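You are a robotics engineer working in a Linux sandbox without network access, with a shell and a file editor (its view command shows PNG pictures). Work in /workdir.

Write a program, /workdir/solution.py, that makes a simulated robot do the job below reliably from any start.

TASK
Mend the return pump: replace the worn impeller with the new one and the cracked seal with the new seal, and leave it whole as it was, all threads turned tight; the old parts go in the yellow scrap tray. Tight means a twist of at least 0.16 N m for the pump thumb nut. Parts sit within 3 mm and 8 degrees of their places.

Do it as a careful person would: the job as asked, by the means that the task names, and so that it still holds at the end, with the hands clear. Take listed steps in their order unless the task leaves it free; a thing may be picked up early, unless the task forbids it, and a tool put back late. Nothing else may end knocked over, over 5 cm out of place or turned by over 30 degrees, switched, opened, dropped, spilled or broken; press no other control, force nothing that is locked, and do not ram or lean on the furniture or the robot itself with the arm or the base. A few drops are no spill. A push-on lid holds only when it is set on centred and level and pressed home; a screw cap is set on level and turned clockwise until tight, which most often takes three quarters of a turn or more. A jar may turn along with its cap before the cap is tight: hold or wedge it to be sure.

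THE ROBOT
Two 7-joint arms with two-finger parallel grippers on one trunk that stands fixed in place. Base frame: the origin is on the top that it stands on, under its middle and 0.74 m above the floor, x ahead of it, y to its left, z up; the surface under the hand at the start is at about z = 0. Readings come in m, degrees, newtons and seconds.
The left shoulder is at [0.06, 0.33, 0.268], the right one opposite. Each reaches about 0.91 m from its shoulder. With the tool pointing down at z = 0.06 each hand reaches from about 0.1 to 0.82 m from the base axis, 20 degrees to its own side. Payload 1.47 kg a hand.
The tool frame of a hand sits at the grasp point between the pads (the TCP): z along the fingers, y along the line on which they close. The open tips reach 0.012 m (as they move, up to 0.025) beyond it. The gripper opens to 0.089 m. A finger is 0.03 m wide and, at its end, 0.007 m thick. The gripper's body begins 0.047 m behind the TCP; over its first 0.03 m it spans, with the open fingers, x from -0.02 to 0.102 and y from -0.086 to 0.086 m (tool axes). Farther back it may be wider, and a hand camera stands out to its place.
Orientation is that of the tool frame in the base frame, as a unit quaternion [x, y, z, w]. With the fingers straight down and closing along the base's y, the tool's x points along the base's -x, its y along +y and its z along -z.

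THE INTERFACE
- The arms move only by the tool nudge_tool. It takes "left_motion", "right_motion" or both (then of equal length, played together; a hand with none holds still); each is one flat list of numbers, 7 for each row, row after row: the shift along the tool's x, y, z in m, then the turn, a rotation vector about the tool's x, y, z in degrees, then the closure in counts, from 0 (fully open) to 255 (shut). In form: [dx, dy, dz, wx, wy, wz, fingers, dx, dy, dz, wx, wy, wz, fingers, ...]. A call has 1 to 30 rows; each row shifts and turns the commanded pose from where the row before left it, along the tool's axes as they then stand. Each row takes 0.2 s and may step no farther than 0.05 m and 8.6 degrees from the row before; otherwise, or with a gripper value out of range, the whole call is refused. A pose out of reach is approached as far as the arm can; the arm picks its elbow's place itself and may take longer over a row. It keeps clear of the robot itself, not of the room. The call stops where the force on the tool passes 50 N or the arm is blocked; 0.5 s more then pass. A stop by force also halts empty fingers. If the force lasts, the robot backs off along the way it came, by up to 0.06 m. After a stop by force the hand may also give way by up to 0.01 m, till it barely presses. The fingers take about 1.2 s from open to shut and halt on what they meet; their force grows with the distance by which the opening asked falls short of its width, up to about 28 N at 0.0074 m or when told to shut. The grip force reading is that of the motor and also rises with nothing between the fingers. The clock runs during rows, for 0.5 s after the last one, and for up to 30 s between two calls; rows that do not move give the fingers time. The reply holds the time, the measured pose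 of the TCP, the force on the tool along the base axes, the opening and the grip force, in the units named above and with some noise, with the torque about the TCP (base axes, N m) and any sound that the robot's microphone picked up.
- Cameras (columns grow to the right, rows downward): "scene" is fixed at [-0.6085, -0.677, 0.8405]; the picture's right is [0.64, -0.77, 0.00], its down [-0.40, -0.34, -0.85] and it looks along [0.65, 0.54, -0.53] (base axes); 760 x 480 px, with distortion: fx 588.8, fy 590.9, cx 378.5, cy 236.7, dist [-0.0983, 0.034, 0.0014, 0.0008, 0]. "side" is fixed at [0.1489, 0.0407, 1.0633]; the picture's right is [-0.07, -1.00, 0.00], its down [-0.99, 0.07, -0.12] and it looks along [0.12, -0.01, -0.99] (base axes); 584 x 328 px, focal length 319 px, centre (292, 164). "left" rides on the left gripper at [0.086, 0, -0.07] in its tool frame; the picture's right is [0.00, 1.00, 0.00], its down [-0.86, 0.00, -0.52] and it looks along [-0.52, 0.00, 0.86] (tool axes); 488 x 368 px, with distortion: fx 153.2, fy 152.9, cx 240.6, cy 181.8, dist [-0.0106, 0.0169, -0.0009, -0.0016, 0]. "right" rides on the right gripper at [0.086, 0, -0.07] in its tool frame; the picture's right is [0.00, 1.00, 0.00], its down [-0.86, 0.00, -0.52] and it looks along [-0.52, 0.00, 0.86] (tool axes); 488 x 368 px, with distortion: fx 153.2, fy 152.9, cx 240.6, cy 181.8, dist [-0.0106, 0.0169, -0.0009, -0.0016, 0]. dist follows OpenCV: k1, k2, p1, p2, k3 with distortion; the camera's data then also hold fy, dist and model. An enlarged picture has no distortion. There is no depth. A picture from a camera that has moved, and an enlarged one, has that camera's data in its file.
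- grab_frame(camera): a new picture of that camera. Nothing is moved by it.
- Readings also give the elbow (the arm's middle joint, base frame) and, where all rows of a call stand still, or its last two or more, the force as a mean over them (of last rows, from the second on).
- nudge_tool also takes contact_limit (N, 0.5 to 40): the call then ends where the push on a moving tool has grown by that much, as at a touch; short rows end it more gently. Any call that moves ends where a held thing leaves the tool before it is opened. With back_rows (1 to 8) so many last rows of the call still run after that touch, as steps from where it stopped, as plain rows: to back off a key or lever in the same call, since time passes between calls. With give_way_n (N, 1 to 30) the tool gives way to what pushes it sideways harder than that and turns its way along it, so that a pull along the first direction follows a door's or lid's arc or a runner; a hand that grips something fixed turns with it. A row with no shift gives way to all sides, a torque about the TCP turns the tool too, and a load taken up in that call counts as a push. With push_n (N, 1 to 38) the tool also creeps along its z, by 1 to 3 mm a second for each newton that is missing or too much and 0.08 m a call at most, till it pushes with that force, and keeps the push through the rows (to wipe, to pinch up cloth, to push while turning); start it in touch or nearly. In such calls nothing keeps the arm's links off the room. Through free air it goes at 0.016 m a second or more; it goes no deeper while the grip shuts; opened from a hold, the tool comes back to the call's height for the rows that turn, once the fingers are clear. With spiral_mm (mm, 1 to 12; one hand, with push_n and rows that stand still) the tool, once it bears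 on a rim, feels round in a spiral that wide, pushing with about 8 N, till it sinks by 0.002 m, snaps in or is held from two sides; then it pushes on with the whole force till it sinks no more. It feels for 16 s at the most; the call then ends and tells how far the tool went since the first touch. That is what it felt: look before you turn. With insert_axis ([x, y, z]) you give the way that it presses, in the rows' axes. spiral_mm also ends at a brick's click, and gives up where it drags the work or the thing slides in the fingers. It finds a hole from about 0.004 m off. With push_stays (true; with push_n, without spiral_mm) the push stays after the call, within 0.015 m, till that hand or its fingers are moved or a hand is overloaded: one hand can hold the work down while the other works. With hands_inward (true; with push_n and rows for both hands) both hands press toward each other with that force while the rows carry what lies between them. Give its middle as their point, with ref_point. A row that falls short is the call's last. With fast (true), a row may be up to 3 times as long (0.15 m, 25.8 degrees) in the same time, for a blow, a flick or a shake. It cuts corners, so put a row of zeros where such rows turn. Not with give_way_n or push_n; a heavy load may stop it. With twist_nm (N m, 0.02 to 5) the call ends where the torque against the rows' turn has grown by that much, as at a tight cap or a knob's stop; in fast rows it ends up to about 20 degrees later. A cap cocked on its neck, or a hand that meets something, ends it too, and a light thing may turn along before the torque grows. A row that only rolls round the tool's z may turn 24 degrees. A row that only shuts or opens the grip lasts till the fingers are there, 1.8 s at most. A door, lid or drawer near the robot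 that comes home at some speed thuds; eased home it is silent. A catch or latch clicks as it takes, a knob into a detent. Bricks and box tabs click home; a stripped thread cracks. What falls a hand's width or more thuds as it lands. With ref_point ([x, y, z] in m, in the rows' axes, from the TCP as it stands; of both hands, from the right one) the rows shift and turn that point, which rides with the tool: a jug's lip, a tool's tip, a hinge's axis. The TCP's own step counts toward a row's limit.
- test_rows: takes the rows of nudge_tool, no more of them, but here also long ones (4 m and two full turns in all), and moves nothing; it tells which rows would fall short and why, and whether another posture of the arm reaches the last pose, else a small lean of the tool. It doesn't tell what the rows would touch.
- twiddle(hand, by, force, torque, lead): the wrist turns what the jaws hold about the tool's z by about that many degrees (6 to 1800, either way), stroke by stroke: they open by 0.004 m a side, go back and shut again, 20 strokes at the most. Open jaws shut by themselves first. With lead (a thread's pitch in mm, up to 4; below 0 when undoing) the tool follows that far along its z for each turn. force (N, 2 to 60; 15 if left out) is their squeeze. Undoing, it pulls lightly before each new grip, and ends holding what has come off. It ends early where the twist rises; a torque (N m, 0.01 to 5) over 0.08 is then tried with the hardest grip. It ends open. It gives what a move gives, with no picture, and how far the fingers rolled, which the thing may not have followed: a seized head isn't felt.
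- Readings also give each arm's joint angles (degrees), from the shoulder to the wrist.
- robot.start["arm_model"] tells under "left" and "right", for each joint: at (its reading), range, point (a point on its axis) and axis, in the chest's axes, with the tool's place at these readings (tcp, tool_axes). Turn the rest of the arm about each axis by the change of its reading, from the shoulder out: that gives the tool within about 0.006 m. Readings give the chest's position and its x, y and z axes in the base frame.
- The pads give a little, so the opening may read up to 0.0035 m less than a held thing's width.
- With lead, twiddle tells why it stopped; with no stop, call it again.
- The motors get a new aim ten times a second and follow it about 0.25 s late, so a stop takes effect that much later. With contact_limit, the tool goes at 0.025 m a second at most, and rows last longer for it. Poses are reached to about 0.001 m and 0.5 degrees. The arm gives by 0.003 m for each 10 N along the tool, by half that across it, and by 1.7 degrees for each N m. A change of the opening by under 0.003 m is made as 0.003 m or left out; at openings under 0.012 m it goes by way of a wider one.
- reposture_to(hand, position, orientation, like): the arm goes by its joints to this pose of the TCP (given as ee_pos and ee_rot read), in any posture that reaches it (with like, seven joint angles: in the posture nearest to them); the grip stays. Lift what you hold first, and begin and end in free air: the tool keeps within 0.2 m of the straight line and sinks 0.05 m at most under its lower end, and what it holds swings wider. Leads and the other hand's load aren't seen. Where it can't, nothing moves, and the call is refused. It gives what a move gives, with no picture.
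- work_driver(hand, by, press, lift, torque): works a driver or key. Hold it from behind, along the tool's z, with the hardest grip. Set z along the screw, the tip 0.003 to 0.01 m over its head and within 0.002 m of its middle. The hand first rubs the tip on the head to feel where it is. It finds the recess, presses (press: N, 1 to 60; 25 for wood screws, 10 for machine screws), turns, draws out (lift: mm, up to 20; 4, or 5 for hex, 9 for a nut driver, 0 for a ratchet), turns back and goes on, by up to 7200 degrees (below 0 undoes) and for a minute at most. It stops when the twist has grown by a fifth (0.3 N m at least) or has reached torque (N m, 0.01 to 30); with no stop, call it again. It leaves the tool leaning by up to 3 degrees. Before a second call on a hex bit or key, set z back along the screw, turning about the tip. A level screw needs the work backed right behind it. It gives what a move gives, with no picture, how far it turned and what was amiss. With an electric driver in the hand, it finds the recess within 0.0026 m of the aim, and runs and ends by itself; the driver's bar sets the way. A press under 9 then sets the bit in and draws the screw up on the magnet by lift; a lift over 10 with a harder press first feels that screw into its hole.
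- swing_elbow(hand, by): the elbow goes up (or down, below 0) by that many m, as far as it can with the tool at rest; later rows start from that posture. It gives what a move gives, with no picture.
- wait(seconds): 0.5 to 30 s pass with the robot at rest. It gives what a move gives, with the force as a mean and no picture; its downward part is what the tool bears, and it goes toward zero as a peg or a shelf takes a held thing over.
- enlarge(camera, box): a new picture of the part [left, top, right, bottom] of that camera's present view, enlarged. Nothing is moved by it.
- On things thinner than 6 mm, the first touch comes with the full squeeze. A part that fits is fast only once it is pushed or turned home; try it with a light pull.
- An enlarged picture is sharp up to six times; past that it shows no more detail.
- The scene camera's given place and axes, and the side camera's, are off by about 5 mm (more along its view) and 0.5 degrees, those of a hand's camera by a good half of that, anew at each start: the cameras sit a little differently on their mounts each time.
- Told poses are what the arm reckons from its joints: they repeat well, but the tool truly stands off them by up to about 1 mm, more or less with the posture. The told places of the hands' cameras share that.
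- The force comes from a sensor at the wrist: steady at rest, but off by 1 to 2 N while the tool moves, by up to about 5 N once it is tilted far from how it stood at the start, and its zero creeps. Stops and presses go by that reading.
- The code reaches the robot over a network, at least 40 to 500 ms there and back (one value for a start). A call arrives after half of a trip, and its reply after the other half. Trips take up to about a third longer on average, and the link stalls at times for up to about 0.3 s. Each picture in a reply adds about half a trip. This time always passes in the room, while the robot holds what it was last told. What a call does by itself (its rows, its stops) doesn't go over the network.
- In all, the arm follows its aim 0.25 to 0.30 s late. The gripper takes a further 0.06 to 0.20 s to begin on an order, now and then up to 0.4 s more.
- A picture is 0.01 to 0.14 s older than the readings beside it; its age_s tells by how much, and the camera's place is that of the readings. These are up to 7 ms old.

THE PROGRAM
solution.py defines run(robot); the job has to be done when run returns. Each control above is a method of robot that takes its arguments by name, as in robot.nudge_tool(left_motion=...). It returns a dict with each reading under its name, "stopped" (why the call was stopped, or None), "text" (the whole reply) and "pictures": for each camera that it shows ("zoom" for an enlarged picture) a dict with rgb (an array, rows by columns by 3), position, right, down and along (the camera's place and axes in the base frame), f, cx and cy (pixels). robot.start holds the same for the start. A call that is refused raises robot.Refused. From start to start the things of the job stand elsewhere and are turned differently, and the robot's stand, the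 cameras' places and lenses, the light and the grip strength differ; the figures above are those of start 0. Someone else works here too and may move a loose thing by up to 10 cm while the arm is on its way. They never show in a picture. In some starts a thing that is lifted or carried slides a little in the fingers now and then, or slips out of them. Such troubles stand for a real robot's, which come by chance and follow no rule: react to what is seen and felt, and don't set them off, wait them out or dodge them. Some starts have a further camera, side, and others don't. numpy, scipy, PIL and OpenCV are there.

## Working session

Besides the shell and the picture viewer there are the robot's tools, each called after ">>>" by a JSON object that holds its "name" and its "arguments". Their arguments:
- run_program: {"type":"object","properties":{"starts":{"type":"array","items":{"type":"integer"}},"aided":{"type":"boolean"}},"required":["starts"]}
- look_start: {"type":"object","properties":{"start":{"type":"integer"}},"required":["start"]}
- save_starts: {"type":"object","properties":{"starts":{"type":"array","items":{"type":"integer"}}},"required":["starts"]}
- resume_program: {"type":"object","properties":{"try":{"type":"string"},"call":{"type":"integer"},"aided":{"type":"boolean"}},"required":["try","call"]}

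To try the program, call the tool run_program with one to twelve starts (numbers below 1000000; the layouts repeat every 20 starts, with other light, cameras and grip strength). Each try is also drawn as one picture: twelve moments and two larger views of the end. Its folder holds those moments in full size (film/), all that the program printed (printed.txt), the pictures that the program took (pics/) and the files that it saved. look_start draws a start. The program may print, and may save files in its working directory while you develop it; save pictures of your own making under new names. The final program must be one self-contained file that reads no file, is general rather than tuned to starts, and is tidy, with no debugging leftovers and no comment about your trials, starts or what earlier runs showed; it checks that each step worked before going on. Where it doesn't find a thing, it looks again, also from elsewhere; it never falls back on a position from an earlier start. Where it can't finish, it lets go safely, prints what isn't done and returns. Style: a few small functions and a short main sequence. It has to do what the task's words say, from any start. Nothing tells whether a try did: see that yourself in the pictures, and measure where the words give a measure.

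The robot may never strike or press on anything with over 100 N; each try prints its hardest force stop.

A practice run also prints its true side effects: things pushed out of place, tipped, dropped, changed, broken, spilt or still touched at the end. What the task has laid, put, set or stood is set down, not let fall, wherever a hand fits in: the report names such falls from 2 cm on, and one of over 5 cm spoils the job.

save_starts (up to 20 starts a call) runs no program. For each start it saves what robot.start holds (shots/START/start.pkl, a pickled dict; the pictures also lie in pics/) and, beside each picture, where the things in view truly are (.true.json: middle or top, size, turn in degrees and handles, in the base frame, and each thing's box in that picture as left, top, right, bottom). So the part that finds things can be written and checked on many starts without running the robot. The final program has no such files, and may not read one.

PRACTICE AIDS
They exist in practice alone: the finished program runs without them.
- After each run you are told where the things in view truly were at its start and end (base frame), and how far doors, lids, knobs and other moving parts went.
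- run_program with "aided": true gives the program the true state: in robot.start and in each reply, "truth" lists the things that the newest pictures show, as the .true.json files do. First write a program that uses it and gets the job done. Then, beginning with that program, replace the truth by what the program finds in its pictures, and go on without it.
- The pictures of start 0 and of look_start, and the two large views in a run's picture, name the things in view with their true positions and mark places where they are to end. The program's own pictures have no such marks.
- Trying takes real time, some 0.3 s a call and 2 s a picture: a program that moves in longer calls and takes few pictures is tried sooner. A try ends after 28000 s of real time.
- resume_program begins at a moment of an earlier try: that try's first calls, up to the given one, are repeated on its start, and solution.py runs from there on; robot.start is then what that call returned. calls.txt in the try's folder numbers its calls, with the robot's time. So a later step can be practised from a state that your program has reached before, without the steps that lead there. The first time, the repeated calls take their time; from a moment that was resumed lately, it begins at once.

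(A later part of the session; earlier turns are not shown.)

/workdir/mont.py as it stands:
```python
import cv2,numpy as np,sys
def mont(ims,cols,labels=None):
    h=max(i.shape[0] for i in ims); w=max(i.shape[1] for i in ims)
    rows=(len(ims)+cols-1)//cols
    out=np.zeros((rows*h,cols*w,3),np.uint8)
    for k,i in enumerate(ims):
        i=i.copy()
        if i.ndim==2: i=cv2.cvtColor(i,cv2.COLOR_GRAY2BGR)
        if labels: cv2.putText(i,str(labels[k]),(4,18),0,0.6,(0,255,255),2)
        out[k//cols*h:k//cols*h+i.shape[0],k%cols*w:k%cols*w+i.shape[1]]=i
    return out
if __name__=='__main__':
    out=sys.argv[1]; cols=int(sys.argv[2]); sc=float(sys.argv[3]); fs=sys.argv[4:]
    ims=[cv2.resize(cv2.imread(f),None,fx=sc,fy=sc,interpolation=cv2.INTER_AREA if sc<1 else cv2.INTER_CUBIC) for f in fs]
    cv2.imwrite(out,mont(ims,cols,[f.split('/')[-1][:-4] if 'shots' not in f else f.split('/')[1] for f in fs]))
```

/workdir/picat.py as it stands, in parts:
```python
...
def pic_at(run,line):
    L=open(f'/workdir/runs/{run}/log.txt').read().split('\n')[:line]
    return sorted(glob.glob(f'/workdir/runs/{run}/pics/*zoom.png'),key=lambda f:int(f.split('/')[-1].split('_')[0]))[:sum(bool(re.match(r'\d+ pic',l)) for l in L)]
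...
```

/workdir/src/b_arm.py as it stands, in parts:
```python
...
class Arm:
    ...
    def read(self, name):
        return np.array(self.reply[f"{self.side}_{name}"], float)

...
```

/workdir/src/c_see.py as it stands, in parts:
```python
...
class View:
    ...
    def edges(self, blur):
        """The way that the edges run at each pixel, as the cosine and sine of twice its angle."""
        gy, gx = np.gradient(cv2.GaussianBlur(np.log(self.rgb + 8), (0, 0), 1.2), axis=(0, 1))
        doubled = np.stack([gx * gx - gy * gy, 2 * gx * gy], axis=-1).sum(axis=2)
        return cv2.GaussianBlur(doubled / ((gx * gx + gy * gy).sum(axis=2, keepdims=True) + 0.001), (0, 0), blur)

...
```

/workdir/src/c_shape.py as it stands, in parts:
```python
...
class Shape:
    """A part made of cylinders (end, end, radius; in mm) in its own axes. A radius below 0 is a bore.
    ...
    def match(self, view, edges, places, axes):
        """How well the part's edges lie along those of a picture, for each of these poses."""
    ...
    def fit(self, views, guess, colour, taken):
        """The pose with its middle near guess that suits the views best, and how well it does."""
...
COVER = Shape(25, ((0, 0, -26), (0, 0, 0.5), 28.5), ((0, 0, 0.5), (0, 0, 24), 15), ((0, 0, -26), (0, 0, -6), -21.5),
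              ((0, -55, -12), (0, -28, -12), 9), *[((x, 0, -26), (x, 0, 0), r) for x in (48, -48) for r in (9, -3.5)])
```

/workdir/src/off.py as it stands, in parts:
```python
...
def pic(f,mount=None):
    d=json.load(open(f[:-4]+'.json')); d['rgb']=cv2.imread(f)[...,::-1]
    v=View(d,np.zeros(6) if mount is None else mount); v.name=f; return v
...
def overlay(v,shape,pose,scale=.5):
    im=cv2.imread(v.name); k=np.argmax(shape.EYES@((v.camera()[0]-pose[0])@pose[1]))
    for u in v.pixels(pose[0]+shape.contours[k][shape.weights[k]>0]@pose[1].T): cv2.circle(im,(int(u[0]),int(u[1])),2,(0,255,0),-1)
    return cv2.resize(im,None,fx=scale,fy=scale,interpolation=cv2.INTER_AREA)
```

```bash
cd /workdir && grep "RES\|TROUB\|EXC" runs/042_start136/log.txt | cut -c6-300 | sort -k2,5 -s
```

```text
 0 5 0.007 0.021 0 ok left 0.0009 0.8 shut 0.0116 10.8 [-0.3 -0.2  0.8] end ([-1.0, -0.0, 1.0], -88.0, 0)
 15 5 0.007 0.021 0 ok left 0.0009 0.2 shut 0.0104 8.5 [ 0.9 -0.1  0.7] end ([0.0, 1.0, 1.0], -89.0, 2)
 -15 5 0.007 0.021 0 ok left 0.0008 0.7 shut 0.0104 7.1 [0.1 0.2 0.5] end ([0.0, -0.0, 1.0], -90.0, 1)
 30 5 0.007 0.021 0 LOST left 0.0006 0.9 shut 0.0112 11.9 [0.3 0.6 0.5] end ([0.0, 2.0, 1.0], -91.0, 0)
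 -30 5 0.007 0.021 0 ok left 0.0008 0.3 shut 0.0116 12.6 [-0.3  0.3  0. ] end ([-1.0, -0.0, 1.0], -92.0, 0)
 8 5 0.007 0.021 0 LOST left 0.0008 0.8 shut 0.0101 6.6 [0.1 0.4 0.8] end ([0.0, -0.0, 1.0], -100.0, 0)
 0 5 0.007 0.021 0.003 ok left 0.0008 6.2 shut 0.012 12.7 [-3.4 -2.7  7.5] end ([0.0, 1.0, 1.0], -90.0, 0)
 15 5 0.007 0.021 0.003 ok left 0.0004 5.7 shut 0.0104 15.1 [ 3.4 -0.9  5.3] end ([0.0, -0.0, 1.0], -90.0, 0)
 -15 5 0.007 0.021 0.003 ok left 0.0007 7.0 shut 0.0104 8.1 [-2.7 -1.6  6.8] end ([0.0, -0.0, 1.0], -90.0, 0)
 30 5 0.007 0.021 0.003 ok left 0.0008 5.2 shut 0.0116 10.7 [ 0.5 -0.5  5.3] end ([0.0, 1.0, 1.0], -93.0, 0)
 -30 5 0.007 0.021 0.003 ok left 0.0007 6.8 shut 0.0116 12.7 [-2.9 -1.4  6.9] end ([-1.0, -0.0, 1.0], -94.0, 0)
 8 5 0.007 0.021 0.003 ok left 0.0008 5.8 shut 0.0101 10.2 [ 0.7 -3.2  7.5] end ([-1.0, 1.0, 1.0], -98.0, 0)
 0 7 0.007 0.02 0 ok left 0.0003 0.3 shut 0.012 11.1 [-0.6  0.3  0.2] end ([-1.0, 1.0, 1.0], -89.0, 0)
 15 7 0.007 0.02 0 ok left 0.0004 0.3 shut 0.0101 16.2 [ 0.  -0.2  0. ] end ([0.0, -0.0, 1.0], -90.0, 1)
 -15 7 0.007 0.02 0 ok left 0.0005 0.7 shut 0.0104 9.0 [0.2 0.  1. ] end ([-1.0, -0.0, 1.0], -90.0, 0)
 30 7 0.007 0.02 0 ok left 0.0004 0.6 shut 0.0116 12.6 [-0.1  0.4  0.5] end ([1.0, 1.0, 1.0], -88.0, 1)
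 -30 7 0.007 0.02 0 ok left 0.0005 0.5 shut 0.012 11.5 [-0.2  0.4  0.1] end ([-1.0, 1.0, 1.0], -90.0, 0)
 8 7 0.007 0.02 0 ok left 0.0004 0.1 shut 0.0104 8.8 [-0.2  0.1  0.1] end ([1.0, 1.0, 1.0], -96.0, 0)
 0 7 0.007 0.021 0 ok left 0.0005 0.6 shut 0.0116 12.4 [-0.7  0.3  0.1] end ([0.0, 1.0, 2.0], -90.0, 0)
 15 7 0.007 0.021 0 ok left 0.0003 -0.4 shut 0.0104 9.2 [2.3 0.2 0.9] end ([-1.0, 1.0, 1.0], -90.0, 0)
 -15 7 0.007 0.021 0 ok left 0.0004 0.6 shut 0.0101 15.2 [-0.3  0.3  0. ] end ([-1.0, -0.0, 1.0], -91.0, 0)
 30 7 0.007 0.021 0 ok left 0.0004 -0.1 shut 0.0116 13.2 [ 0.1 -0.3  1.1] end ([-1.0, 1.0, 1.0], -88.0, 0)
 -30 7 0.007 0.021 0 ok left 0.0004 -0.3 shut 0.0116 12.5 [-0.1  0.2  0.3] end ([0.0, 1.0, 1.0], -92.0, 1)
 8 7 0.007 0.021 0 ok left 0.0004 0.0 shut 0.0101 15.6 [0.5 0.5 0.3] end ([0.0, -0.0, 1.0], -97.0, 0)
 0 7 0.007 0.021 0.003 ok left 0.0006 6.1 shut 0.012 13.3 [-4.  -1.8  7.6] end ([0.0, 1.0, 1.0], -88.0, 1)
 15 7 0.007 0.021 0.003 ok left 0.0004 6.1 shut 0.0104 15.3 [ 2.8 -1.1  5.2] end ([-1.0, -0.0, 1.0], -90.0, 1)
 -15 7 0.007 0.021 0.003 ok left 0.0003 7.0 shut 0.0104 9.6 [-2.7 -1.9  6.8] end ([0.0, -0.0, 1.0], -91.0, 1)
 30 7 0.007 0.021 0.003 ok left 0.0003 6.5 shut 0.012 14.1 [ 2.5 -0.2  5.3] end ([-1.0, -0.0, 1.0], -92.0, 0)
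 -30 7 0.007 0.021 0.003 ok left 0.0005 6.8 shut 0.0116 12.1 [-2.8 -1.4  6.9] end ([-1.0, 1.0, 1.0], -93.0, 0)
 8 7 0.007 0.021 0.003 ok left 0.0005 7.0 shut 0.0104 7.6 [ 1.4 -2.6  6.9] end ([0.0, 1.0, 1.0], -97.0, 0)
 0 7 0.007 0.022 0 ok left 0.0006 0.3 shut 0.0116 11.0 [-2.7 -0.1  0.8] end ([0.0, 1.0, 1.0], -88.0, 1)
 15 7 0.007 0.022 0 ok left 0.0004 0.4 shut 0.0104 9.1 [1.9 0.3 0.8] end ([0.0, -0.0, 1.0], -92.0, 0)
 -15 7 0.007 0.022 0 ok left 0.0005 0.7 shut 0.0101 9.9 [-2.2  1.   1.4] end ([1.0, -0.0, 1.0], -91.0, 0)
 30 7 0.007 0.022 0 LOST left 0.0005 0.6 shut 0.0116 11.4 [2.5 0.6 0.4] end ([1.0, -0.0, 1.0], -91.0, 1)
 -30 7 0.007 0.022 0 ok left 0.0004 0.7 shut 0.0116 12.2 [-1.1  1.   0.7] end ([-1.0, -0.0, 1.0], -91.0, 0)
 8 7 0.007 0.022 0 LOST left 0.0006 0.4 shut 0.0101 5.5 [1.5 1.3 1. ] end ([0.0, -0.0, 1.0], -97.0, 0)
 0 7 0.0085 0.021 0 ok left 0.0005 0.4 shut 0.012 11.3 [-2.   0.2  0.6] end ([0.0, 1.0, 1.0], -89.0, 1)
 15 7 0.0085 0.021 0 LOST left 0.0004 -0.1 shut 0.0101 4.6 [ 1.5  1.7 -0.2] end ([-1.0, -0.0, 1.0], -90.0, 0)
 -15 7 0.0085 0.021 0 ok left 0.0003 0.4 shut 0.0104 3.2 [-0.9  0.   1.1] end ([-1.0, -0.0, 1.0], -91.0, 0)
 30 7 0.0085 0.021 0 ok left 0.0007 0.6 shut 0.0116 8.9 [2.  0.4 0.6] end ([0.0, 1.0, 2.0], -90.0, 1)
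 -30 7 0.0085 0.021 0 ok left 0.0006 1.0 shut 0.0116 8.9 [-0.2  0.6  0.2] end ([0.0, 1.0, 1.0], -93.0, 0)
 8 7 0.0085 0.021 0 ok left 0.0003 2.2 shut 0.0101 3.0 [0.5 0.3 0.6] end ([0.0, 1.0, 1.0], -97.0, 0)
```

```bash
cd /workdir && sed -n 335,400p runs/038_start136/log.txt | grep -v " test \| pic " | cut -c1-330
```

```text
266 nud r t 436.8 [0.3579, 0.0645, 0.31] F [-0.3, -0.3, -0.4] gap 0.0887 0.0 q [40, 3, 14, 100, 0, 77, -120]  
269 nud r t 440.7 [0.3586, 0.0638, 0.3104] F [0.0, -0.2, -0.4] gap 0.0887 0.0 q [40, 3, 13, 100, -1, 77, 1]  
272 nud r t 444.6 [0.3586, 0.064, 0.3099] F [-0.3, 0.2, -0.6] gap 0.0887 0.0 q [42, 3, 11, 100, -1, 77, 121]  
# fit cover guess [0.358 0.064 0.008] 3 score 0.59 [0.354 0.048 0.02 ] 150
274 rep r t 478.0 [0.4948, -0.127, 0.8502] F [-0.3, 0.0, -0.4] gap 0.0887 0.1 q [25, -2, 0, 46, 0, 67, 0]  
275 rep l t 480.4 [0.2402, 0.0187, 0.3396] F [-0.5, -0.7, 0.1] gap 0.0887 0.0 q [60, -23, 0, 121, 0, 82, 0]  
# plan cover left 21.0 tests 2 [([0.342, 0.039, 0.052], -89, 51, 150, 0.2), ([0.519, -0.121, 0.055], 104, 45, 74, 0.24)]
278 nud l t 481.9 [0.2407, 0.0184, 0.3398] F [0.0, -1.2, 0.3] gap 0.0688 0.1 q [60, -23, 0, 121, 0, 82, 0]  
279 nud l t 485.7 [0.2965, 0.0017, 0.2003] F [-0.3, -0.8, 0.1] gap 0.0688 0.1 q [39, 7, 40, 124, -47, 85, 104]  
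280 nud l t 487.2 [0.2955, 0.0023, 0.1] F [-0.4, -0.3, 0.3] gap 0.0688 0.0 q [42, 20, 37, 126, -55, 80, 117]  
281 nud l t 490.2 [0.3297, 0.0306, 0.064] F [-0.2, -0.7, 0.0] gap 0.0688 0.0 q [39, 23, 33, 130, -62, 74, 119] {'contact_limit': 4} 
   T pump cover [0.362, 0.063, 0.019] -122.0 136
282 nud l t 491.1 [0.3317, 0.0304, 0.063] F [-0.1, -0.8, -0.1] gap 0.0688 0.1 q [39, 23, 33, 130, -62, 74, 119]  
283 nud l t 491.9 [0.331, 0.0312, 0.0632] F [-0.3, -0.5, 0.2] gap 0.0688 0.1 q [39, 23, 33, 129, -62, 74, 119]  
284 nud l t 492.8 [0.331, 0.0311, 0.0631] F [-0.5, -0.6, 0.3] gap 0.0688 0.0 q [39, 23, 33, 129, -62, 74, 119]  
285 nud l t 494.6 [0.3417, 0.0394, 0.0521] F [-0.3, -0.6, 0.4] gap 0.0688 0.0 q [38, 24, 32, 130, -64, 73, 120] {'contact_limit': 4} 
286 nud l t 496.8 [0.3424, 0.0383, 0.0578] F [-2.3, 1.8, 14.7] gap 0.042 27.3 q [38, 24, 32, 130, -64, 74, 120]  
   T pump cover [0.37, 0.051, 0.019] -132.0 136
# TROUBLE the cover is not in the fingers
287 nud l t 498.3 [0.3424, 0.0385, 0.0577] F [-0.2, -0.5, -0.2] gap 0.0492 0.1 q [39, 24, 32, 130, -64, 74, 120]  
288 nud l t 500.5 [0.2952, 0.0023, 0.1002] F [0.0, -0.7, 0.3] gap 0.0492 0.1 q [43, 20, 37, 126, -56, 80, 117]  
289 nud l t 502.1 [0.2966, 0.0021, 0.2004] F [-0.5, -0.8, 0.0] gap 0.0492 0.1 q [41, 6, 39, 124, -47, 85, 104]  
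# STEP take the cover off after call 289
290 nud l t 503.8 [0.2967, 0.0022, 0.2996] F [-0.3, -0.7, 0.1] gap 0.0492 0.0 q [40, -2, 39, 116, -42, 93, 91]  
291 rep l t 506.4 [0.4957, 0.1276, 0.8489] F [-0.3, -0.7, 0.0] gap 0.0492 0.1 q [16, -3, 8, 47, 1, 66, 0]  
292 rep r t 508.4 [0.3535, 0.048, 0.3401] F [-0.4, 0.2, 0.0] gap 0.0887 0.0 q [37, 0, 16, 98, 0, 82, 0]  
293 nud r t 509.3 [0.3543, 0.0481, 0.3404] F [-0.2, -0.1, -0.3] gap 0.0887 0.2 q [37, 0, 15, 98, 0, 82, 0]  
295 nud r t 513.1 [0.3542, 0.0483, 0.3107] F [0.0, -0.3, 0.2] gap 0.0887 0.1 q [36, 0, 16, 103, 0, 77, -120]  
298 nud r t 517.1 [0.3543, 0.0482, 0.3102] F [-0.5, 0.1, -0.1] gap 0.0887 0.1 q [35, 0, 17, 103, 0, 77, 0]  
301 nud r t 521.0 [0.3543, 0.0479, 0.3102] F [0.1, -0.3, -0.2] gap 0.0887 0.0 q [34, 0, 18, 104, 0, 76, 120]  
# fit cover guess [0.354 0.048 0.02 ] 3 score 0.49 [0.37  0.05  0.019] 138
303 rep r t 554.3 [0.4953, -0.1278, 0.8509] F [-0.1, 0.1, -0.3] gap 0.0887 0.1 q [20, -2, 4, 46, 0, 66, 0]  
304 rep l t 556.8 [0.2404, 0.0188, 0.3399] F [-0.3, -1.1, 0.5] gap 0.0492 0.1 q [60, -23, 0, 121, 0, 82, 0]  
# plan cover left 16.25 tests 2 [([0.329, 0.024, 0.067], -73, 46, 138, 0.39), ([0.322, 0.075, 0.084], 41, 45, 49, 0.38)]
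307 nud l t 558.3 [0.2407, 0.0187, 0.34] F [-0.3, -1.3, 0.2] gap 0.03 0.0 q [60, -23, 0, 121, 0, 82, 0]  
308 nud l t 561.6 [0.2769, 0.0172, 0.2007] F [-0.6, -0.7, 0.6] gap 0.03 0.1 q [25, -30, 49, 152, -34, 43, 89]  
309 nud l t 562.8 [0.277, 0.0184, 0.1184] F [-0.2, -0.9, 0.4] gap 0.03 0.1 q [5, -18, 69, 153, -51, 37, 110]  
310 nud l t 565.1 [0.3009, 0.021, 0.0942] F [-1.2, -0.9, 2.6] gap 0.03 0.1 q [-13, -9, 83, 151, -67, 39, 119] {'contact_limit': 4} ['stops so far: 1, the hardest at 50 N', 'stopped in row 9 (left hand): the force on the tool passed its limit at 50 N (the readings are from after the stop); the commanded pose is now the mea']
# TROUBLE something is in the way over the cover
311 nud l t 566.0 [0.3008, 0.0213, 0.0943] F [-0.6, -0.9, 0.8] gap 0.03 0.0 q [-14, -9, 83, 151, -66, 39, 119]  ['stops so far: 1, the hardest at 50 N']
312 nud l t 568.1 [0.2479, 0.0152, 0.1461] F [-0.3, -0.9, 0.1] gap 0.03 0.1 q [20, -24, 60, 154, -39, 42, 102]  ['stops so far: 1, the hardest at 50 N']
313 nud l t 569.4 [0.2483, 0.0149, 0.2] F [0.0, -0.6, 0.0] gap 0.03 0.0 q [29, -31, 50, 151, -31, 47, 90]  ['stops so far: 1, the hardest at 50 N']
# STEP take the cover off after call 313
314 nud l t 571.2 [0.2487, 0.0155, 0.3007] F [-0.4, -1.0, 0.8] gap 0.03 0.3 q [35, -38, 40, 142, -25, 59, 75]  ['stops so far: 1, the hardest at 50 N']
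315 rep l t 573.5 [0.3704, 0.0503, 0.3401] F [0.2, -1.3, 0.2] gap 0.03 0.1 q [37, -12, 4, 111, 1, 80, -1]  ['stops so far: 1, the hardest at 50 N']
316 nud l t 575.2 [0.3704, 0.0502, 0.3398] F [0.1, -1.1, 0.4] gap 0.0883 0.1 q [37, -12, 4, 111, 1, 81, -1]  ['stops so far: 1, the hardest at 50 N']
318 nud l t 579.1 [0.3704, 0.0495, 0.3097] F [0.1, -1.6, 0.3] gap 0.0883 0.0 q [29, -12, 12, 116, 3, 76, 118]  ['stops so far: 1, the hardest at 50 N']
```

```bash
cd /workdir && ./lg 038_start125 "FORCED DROP cover" 22 | cut -c1-260; sed -n 448,460p runs/038_start125/log.txt | cut -c1-250
```

```text
381: FORCED DROP cover [.204 .11 .23 ]
388: TROUBLE dropped
405: fit cover guess [.204 .11 .025] 3 score .13 [.251 .148 .036] 152 TRUE [.296 .16 .034] -65.0 121
432: fit cover guess [.294 .14 .008] 3 score .45 [.295 .16 .034] 122 TRUE [.296 .16 .034] -65.0 121
445: fit cover guess [.295 .16 .034] 3 score .44 [.295 .16 .033] 122 TRUE [.296 .16 .034] -65.0 121
450: plan cover right 15.53 tests 2 [([.308 .153 .084] 59 15 122 .0) ([.315 .131 .069] 44 63 48 .0)]
458: TROUBLE something is in the way of the fingers at the cover
475: fit cover guess [.295 .16 .034] 3 score .44 [.294 .161 .033] 122 TRUE [.295 .161 .034] -64.0 121
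480: plan cover right 16.24 tests 2 [([.313 .156 .082] 70 18 122 .37) ([.311 .137 .072] 68 63 47 .39)]
489: TROUBLE something is in the way of the fingers at the cover
506: fit cover guess [.294 .161 .033] 3 score .45 [.294 .161 .034] 122 TRUE [.295 .161 .034] -64.0 121
511: plan cover right 16.51 tests 2 [([.31 .16 .084] -98 24 122 .0) ([.294 .097 .085] -14 38 64 .02)]
534: set down -.0024
554: fit cover guess [.322 .072 .049] 3 score .42 [.365 .044 .035] 120 TRUE [.366 .046 .035] -116.0 121
568: fit cover guess [.365 .044 .035] 3 score .42 [.367 .043 .037] 121 TRUE [.366 .046 .035] -116.0 121
573: plan cover right 16.44 tests 2 [([.373 .027 .088] -105 17 121 .0) ([.328 .054 .086] -25 45 64 .0)]
594: set down .003
614: fit cover guess [.33 .016 .048] 3 score .24 [ .351 -.045 .039] 118 TRUE [.353 -.047 .034] -135.0 121
628: fit cover guess [ .351 -.045 .039] 3 score .41 [ .353 -.05 .039] 120 TRUE [.353 -.047 .034] -135.0 121
633: plan cover right 16.96 tests 2 [([.355 -.077 .085] -120 30 120 .0) ([.293 -.069 .089] -71 45 60 .0)]
655: set down .0024
675: fit cover guess [ .322 -.088 .049] 3 score .36 [ .34 -.134 .039] 121 TRUE [.34 -.132 .034] -162.0 121
357 test right ok
358 test right ok
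# plan cover right 15.53 tests 2 [([0.308, 0.153, 0.084], 59, 15, 122, 0.0), ([0.315, 0.131, 0.069], 44, 63, 48, 0.0)]
359 nud r t 688.6 [0.1583, 0.1195, 0.3403] F [0.6, -0.2, 0.5] gap 0.0295 0.0 q [75, -4, 2, 103, 0, 81, 0]  ['head pan, tilt: [11.1, 66.3]']
360 nud r t 691.7 [0.3232, 0.1525, 0.1997] F [0.2, -0.5, 0.6] gap 0.0295 0.0 q [62, 23, -7, 91, 16, 75, 52]  ['head pan, tilt: [11.1, 66.3]']
361 nud r t 693.1 [0.3224, 0.1523, 0.1368] F [0.4, -0.4, 0.7] gap 0.0295 0.1 q [64, 26, -9, 97, 18, 66, 49]  ['head pan, tilt: [11.1, 66.3]']
362 nud r t 695.2 [0.3133, 0.1523, 0.1035] F [0.1, -0.7, 0.4] gap 0.0295 0.1 q [64, 28, -8, 100, 19, 62, 49] {'contact_limit': 4} ['head pan, tilt: [11.1, 66.3]']
363 nud r t 696.2 [0.313, 0.1526, 0.1012] F [0.3, -0.5, 0.6] gap 0.0295 0.1 q [64, 28, -8, 100, 19, 62, 49]  ['head pan, tilt: [11.1, 66.3]']
364 nud r t 697.8 [0.3122, 0.153, 0.0971] F [0.2, -0.8, 0.8] gap 0.0295 0.5 q [64, 29, -8, 100, 19, 61, 49] {'contact_limit': 4} ['head pan, tilt: [11.1, 66.3]', "stopped in row 4 (right hand): the force on the tool changed by as much as was asked; t
   T pump cover [0.295, 0.161, 0.034] -64.0 121
# TROUBLE something is in the way of the fingers at the cover
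365 nud r t 698.7 [0.3121, 0.1531, 0.0972] F [0.1, -0.7, 0.4] gap 0.0295 0.1 q [64, 29, -8, 100, 19, 61, 49]  ['head pan, tilt: [11.1, 66.3]']
366 nud r t 700.5 [0.3264, 0.1518, 0.1515] F [0.0, -0.6, 0.6] gap 0.0295 0.3 q [63, 26, -8, 95, 17, 69, 50]  ['head pan, tilt: [11.1, 66.3]']
```

```bash
cd /workdir && cat picat.py; python3 picat.py 038_start125:475:3 && ls /tmp/*.png | tail -3
```

```text
import sys,re,glob
def pic_at(run,line):
    L=open(f'/workdir/runs/{run}/log.txt').read().split('\n')[:line]
    return sorted(glob.glob(f'/workdir/runs/{run}/pics/*zoom.png'),key=lambda f:int(f.split('/')[-1].split('_')[0]))[:sum(bool(re.match(r'\d+ pic',l)) for l in L)]
if __name__=='__main__':
    for a in sys.argv[1:]:
        r,l,n=a.split(':'); print(*pic_at(r,int(l))[-int(n):])
/workdir/runs/038_start125/pics/422_zoom.png /workdir/runs/038_start125/pics/425_zoom.png /workdir/runs/038_start125/pics/429_zoom.png
/tmp/m.png
```

```bash
cd /workdir && python3 mont.py /tmp/m.png 3 1 $(python3 picat.py 038_start125:475:3) $(python3 picat.py 038_start125:568:3)
```

```text
(no output)
```

View /tmp/m.png

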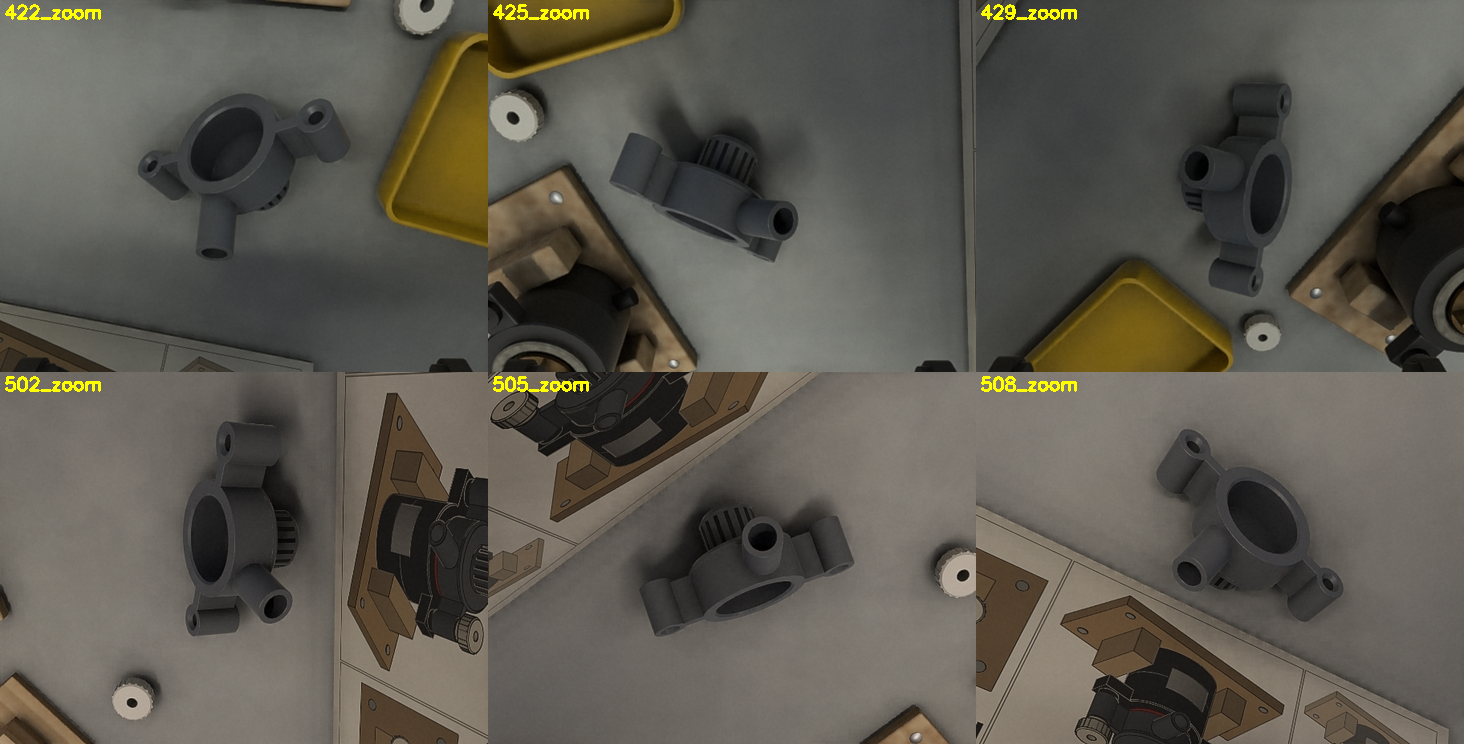

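```bash
cd /workdir && cat /tmp/refit1.py | head -50; cat src/off.py
```

```text
exec(open('/workdir/src/o_refit.py').read().split("if __name__")[0])
from multiprocessing import Pool
import collections,time
cv2.setNumThreads(1)
U=pickle.load(open('/tmp/fits0.pkl','rb'))
if len(sys.argv)>1: U=[e for e in U if eval(sys.argv[1])]
COL={'thumb nut':'white','cover':'black','new impeller':'blue','worn impeller':'brown','new seal':'red','cracked seal':'grey'}
def good(e,pose):
    S=shape_of(e['name']); p,ax=pose; mid=p+ax@S.middle; d=np.linalg.norm(mid-e['true'][0]); t=float(e['true'][1])
    return d<(0.022 if S is COVER else 0.016) and min(abs(tilt_of(ax)-t),abs(180-tilt_of(ax)-t)+999*(S is not SEAL))<12
def job(e):
    c=e['pump'].mean(0)
    def taken(p):
        r=np.hypot(p[...,0]-c[0],p[...,1]-c[1]); return (r>0.014)&(r<0.032)&(p[...,2]<SEAL_SEAT-0.007)
    t=time.time(); e['pose1'],e['score1']=shape_of(e['name']).fit(views_of(e),e['guess'],COL[e['name']],taken); e['t']=time.time()-t
    S=shape_of(e['name']); m=e['pose1'][0]+e['pose1'][1]@S.middle
    if e['score1']>0.15 and apart(m,e['guess'])>0.015:
        p,s=S.fit(views_of(e),m,COL[e['name']],taken)
        if s>e['score1']: e['pose1'],e['score1']=p,s
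    return e
U=Pool(2).map(job,U,1); pickle.dump(U,open('/tmp/fits1.pkl','wb'))
C=collections.defaultdict(list)
for e in U:
    C[e['name'],good(e,e['pose1'])].append(e['score1'])
    if good(e,e['pose'])>good(e,e['pose1']) or (e['score1']>0.27 if not good(e,e['pose1']) else e['score1']<0.36): print(e['run'][5:],e['line'],e['name'],good(e,e['pose']),round(e['score0'],2),'->',good(e,e['pose1']),round(e['score1'],2),(e['pose1'][0]+e['pose1'][1]@shape_of(e['name']).middle).round(3),round(tilt_of(e['pose1'][1])),e['true'])
for k in sorted(C): print(k,len(C[k]),np.sort(C[k]).round(2).tolist())
print(np.mean([e['t'] for e in U]))
import json,glob,sys,os
sys.path.insert(0,'/workdir')
from mont import mont
def note(*a): pass
for n in os.environ.get('PARTS','a_base b_arm c_see c_shape').split(): exec(open('/workdir/src/%s.py'%n).read())
def pic(f,mount=None):
    d=json.load(open(f[:-4]+'.json')); d['rgb']=cv2.imread(f)[...,::-1]
    v=View(d,np.zeros(6) if mount is None else mount); v.name=f; return v
def pics(run,mount=None): return [pic(f,mount) for f in sorted(glob.glob(run+'/pics/*zoom.png'))]
def truth(s):
    T={}
    for f in glob.glob(f'/workdir/shots/{s%20}/pics/*.true.json'):
        for t in json.load(open(f))['things']:
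            T.setdefault(t['name'],set()).add(tuple(t.get('centre',t.get('top'))))
    return {k:np.array(sorted(v)) for k,v in T.items()}
def closeups(run):
    L=[l for l in open(run+'/log.txt') if l.startswith('# CLOSE')]
    F=sorted(glob.glob(run+'/pics/*zoom.png'))[-len(L):]; M=json.load(open(run+'/mounts.json')); out={}
    for f,l in zip(F,L):
        out.setdefault((l.split('[')[0][8:-1],tuple(json.loads(l[l.index('['):l.index(']')+1]))),[]).append(pic(f,np.array(M[l.split()[-1]])))
    return out
def shape_of(name): return NUT if 'nut' in name else COVER if 'cover' in name else SEAL if 'seal' in name else IMPELLER
def overlay(v,shape,pose,scale=.5):
    im=cv2.imread(v.name); k=np.argmax(shape.EYES@((v.camera()[0]-pose[0])@pose[1]))
    for u in v.pixels(pose[0]+shape.contours[k][shape.weights[k]>0]@pose[1].T): cv2.circle(im,(int(u[0]),int(u[1])),2,(0,255,0),-1)
    return cv2.resize(im,None,fx=scale,fy=scale,interpolation=cv2.INTER_AREA)
```

```bash
cd /workdir && cat > /tmp/ov.py <<'E'
exec(open('/workdir/src/off.py').read())
from picat import pic_at
import re
run='038_start125'; ims=[]
M={}
for l in open(f'/workdir/runs/{run}/log.txt'):
    m=re.match(r'# calibrated (\w+) \d+ \[(.*?)\]',l)
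    if m: M[m[1]]=np.array(m[2].split(),float)[:6]/1000
for line,g in ((475,[.295,.16,.034]),(568,[.365,.044,.035])):
    L=open(f'/workdir/runs/{run}/log.txt').read().split('\n')[:line]; sides=[l.split()[2] for l in L if re.match(r'\d+ pic',l)][-3:]
    V=[pic(f,M[s]) for f,s in zip(pic_at(run,line)[-3:],sides)]
    pose,s=COVER.fit(V,np.array(g),'black',lambda p:np.zeros(p.shape[:-1],bool)); print(sides,s,pose[1].round(2))
    ims.append(np.hstack([overlay(v,COVER,pose,.5*976/cv2.imread(v.name).shape[1]) for v in V]))
cv2.imwrite('/tmp/m.png',np.vstack([cv2.resize(i,(1464,368)) for i in ims]))
E
python3 /tmp/ov.py
```

```text
['right', 'right', 'right'] 0.4458935260772705 [[ 0.41 -0.64  0.65]
 [-0.84  0.02  0.54]
 [-0.36 -0.77 -0.53]]
['left', 'left', 'left'] 0.41948556900024414 [[-0.44 -0.37  0.81]
 [-0.87  0.41 -0.28]
 [-0.23 -0.83 -0.51]]
```

View /tmp/m.png

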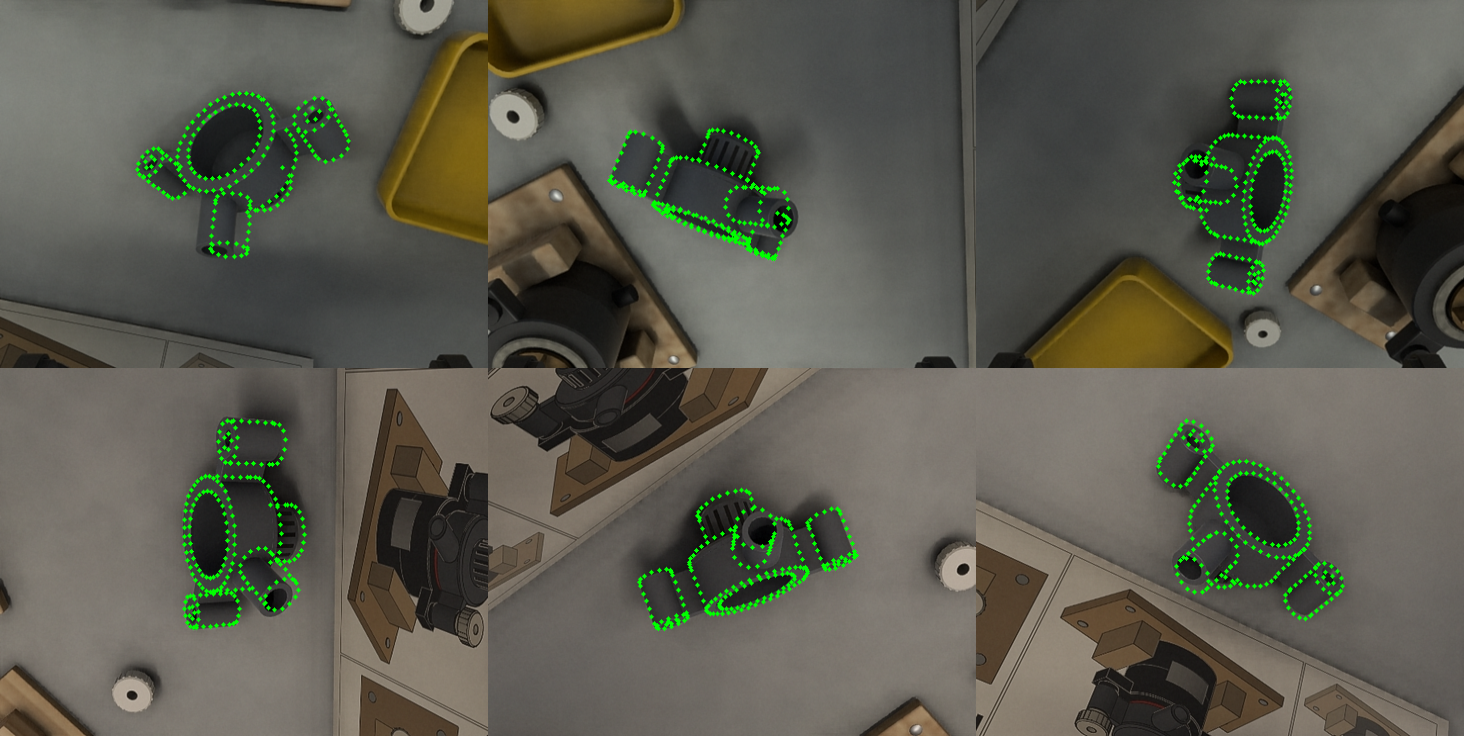

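```bash
cd /workdir && cat > /tmp/ov2.py <<'E'
exec(open('/workdir/src/off.py').read())
from picat import pic_at
import re
run='038_start125'; ims=[]
M={}; S=[]
for l in open(f'/workdir/runs/{run}/log.txt'):
    m=re.match(r'# calibrated (\w+) \d+ \[(.*?)\]',l)
    if m: M[m[1]]=np.array(m[2].split(),float)[:6]/1000
for line,g in ((475,[.295,.16,.034]),(568,[.365,.044,.035]),(628,[.353,-.047,.034])):
    L=open(f'/workdir/runs/{run}/log.txt').read().split('\n')[:line]; sides=[l.split()[2] for l in L if re.match(r'\d+ pic',l)][-3:]
    V=[pic(f,M[s]) for f,s in zip(pic_at(run,line)[-3:],sides)]
    pose,s=COVER.fit(V,np.array(g),'black',lambda p:np.zeros(p.shape[:-1],bool)); S.append((V,pose,[v.edges(1.5) for v in V]))
def sc(sh,off): return np.mean([sh.match(v,e,(pose[0]+pose[1]@off)[None],pose[1][None])[0] for V,pose,E in S for v,e in zip(V,E)])
R=[]
for r in (8,9,10,11):
    sh=Shape(1,((0,-55,-12),(0,-30,-12),r))
    R+=[(round(sc(sh,np.array([x,y,z])/1000),3),r,x,y,z) for x in range(-10,11) for y in range(-4,5) for z in range(-3,4)]
print(sorted(R)[::-1][:8])
E
python3 /tmp/ov2.py
```

```text
[(np.float32(0.422), 8, 5, 0, -3), (np.float32(0.422), 8, 5, -1, -3), (np.float32(0.416), 8, 6, 0, -3), (np.float32(0.416), 8, 5, 0, -2), (np.float32(0.415), 8, 6, 1, -2), (np.float32(0.415), 8, 6, 0, -2), (np.float32(0.407), 8, 6, 1, -1), (np.float32(0.407), 8, 6, -1, -3)]
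```

```bash
cd /workdir && sed -i 's/for r in (8,9,10,11)/for r in (7,7.5,8,8.5)/; s/range(-10,11)/np.arange(3,9,.5)/; s/range(-4,5)/range(-3,4)/; s/for z in range(-3,4)/for z in range(-5,2)/' /tmp/ov2.py && python3 /tmp/ov2.py
```

```text
[(np.float32(0.427), 7.5, np.float64(5.0), -1, -4), (np.float32(0.426), 7.5, np.float64(5.5), -1, -4), (np.float32(0.424), 8, np.float64(5.5), 0, -3), (np.float32(0.424), 8, np.float64(5.0), -1, -4), (np.float32(0.423), 8.5, np.float64(5.5), 0, -2), (np.float32(0.422), 8, np.float64(5.5), 0, -2), (np.float32(0.422), 8, np.float64(5.0), 0, -3), (np.float32(0.422), 8, np.float64(5.0), -1, -3)]
```

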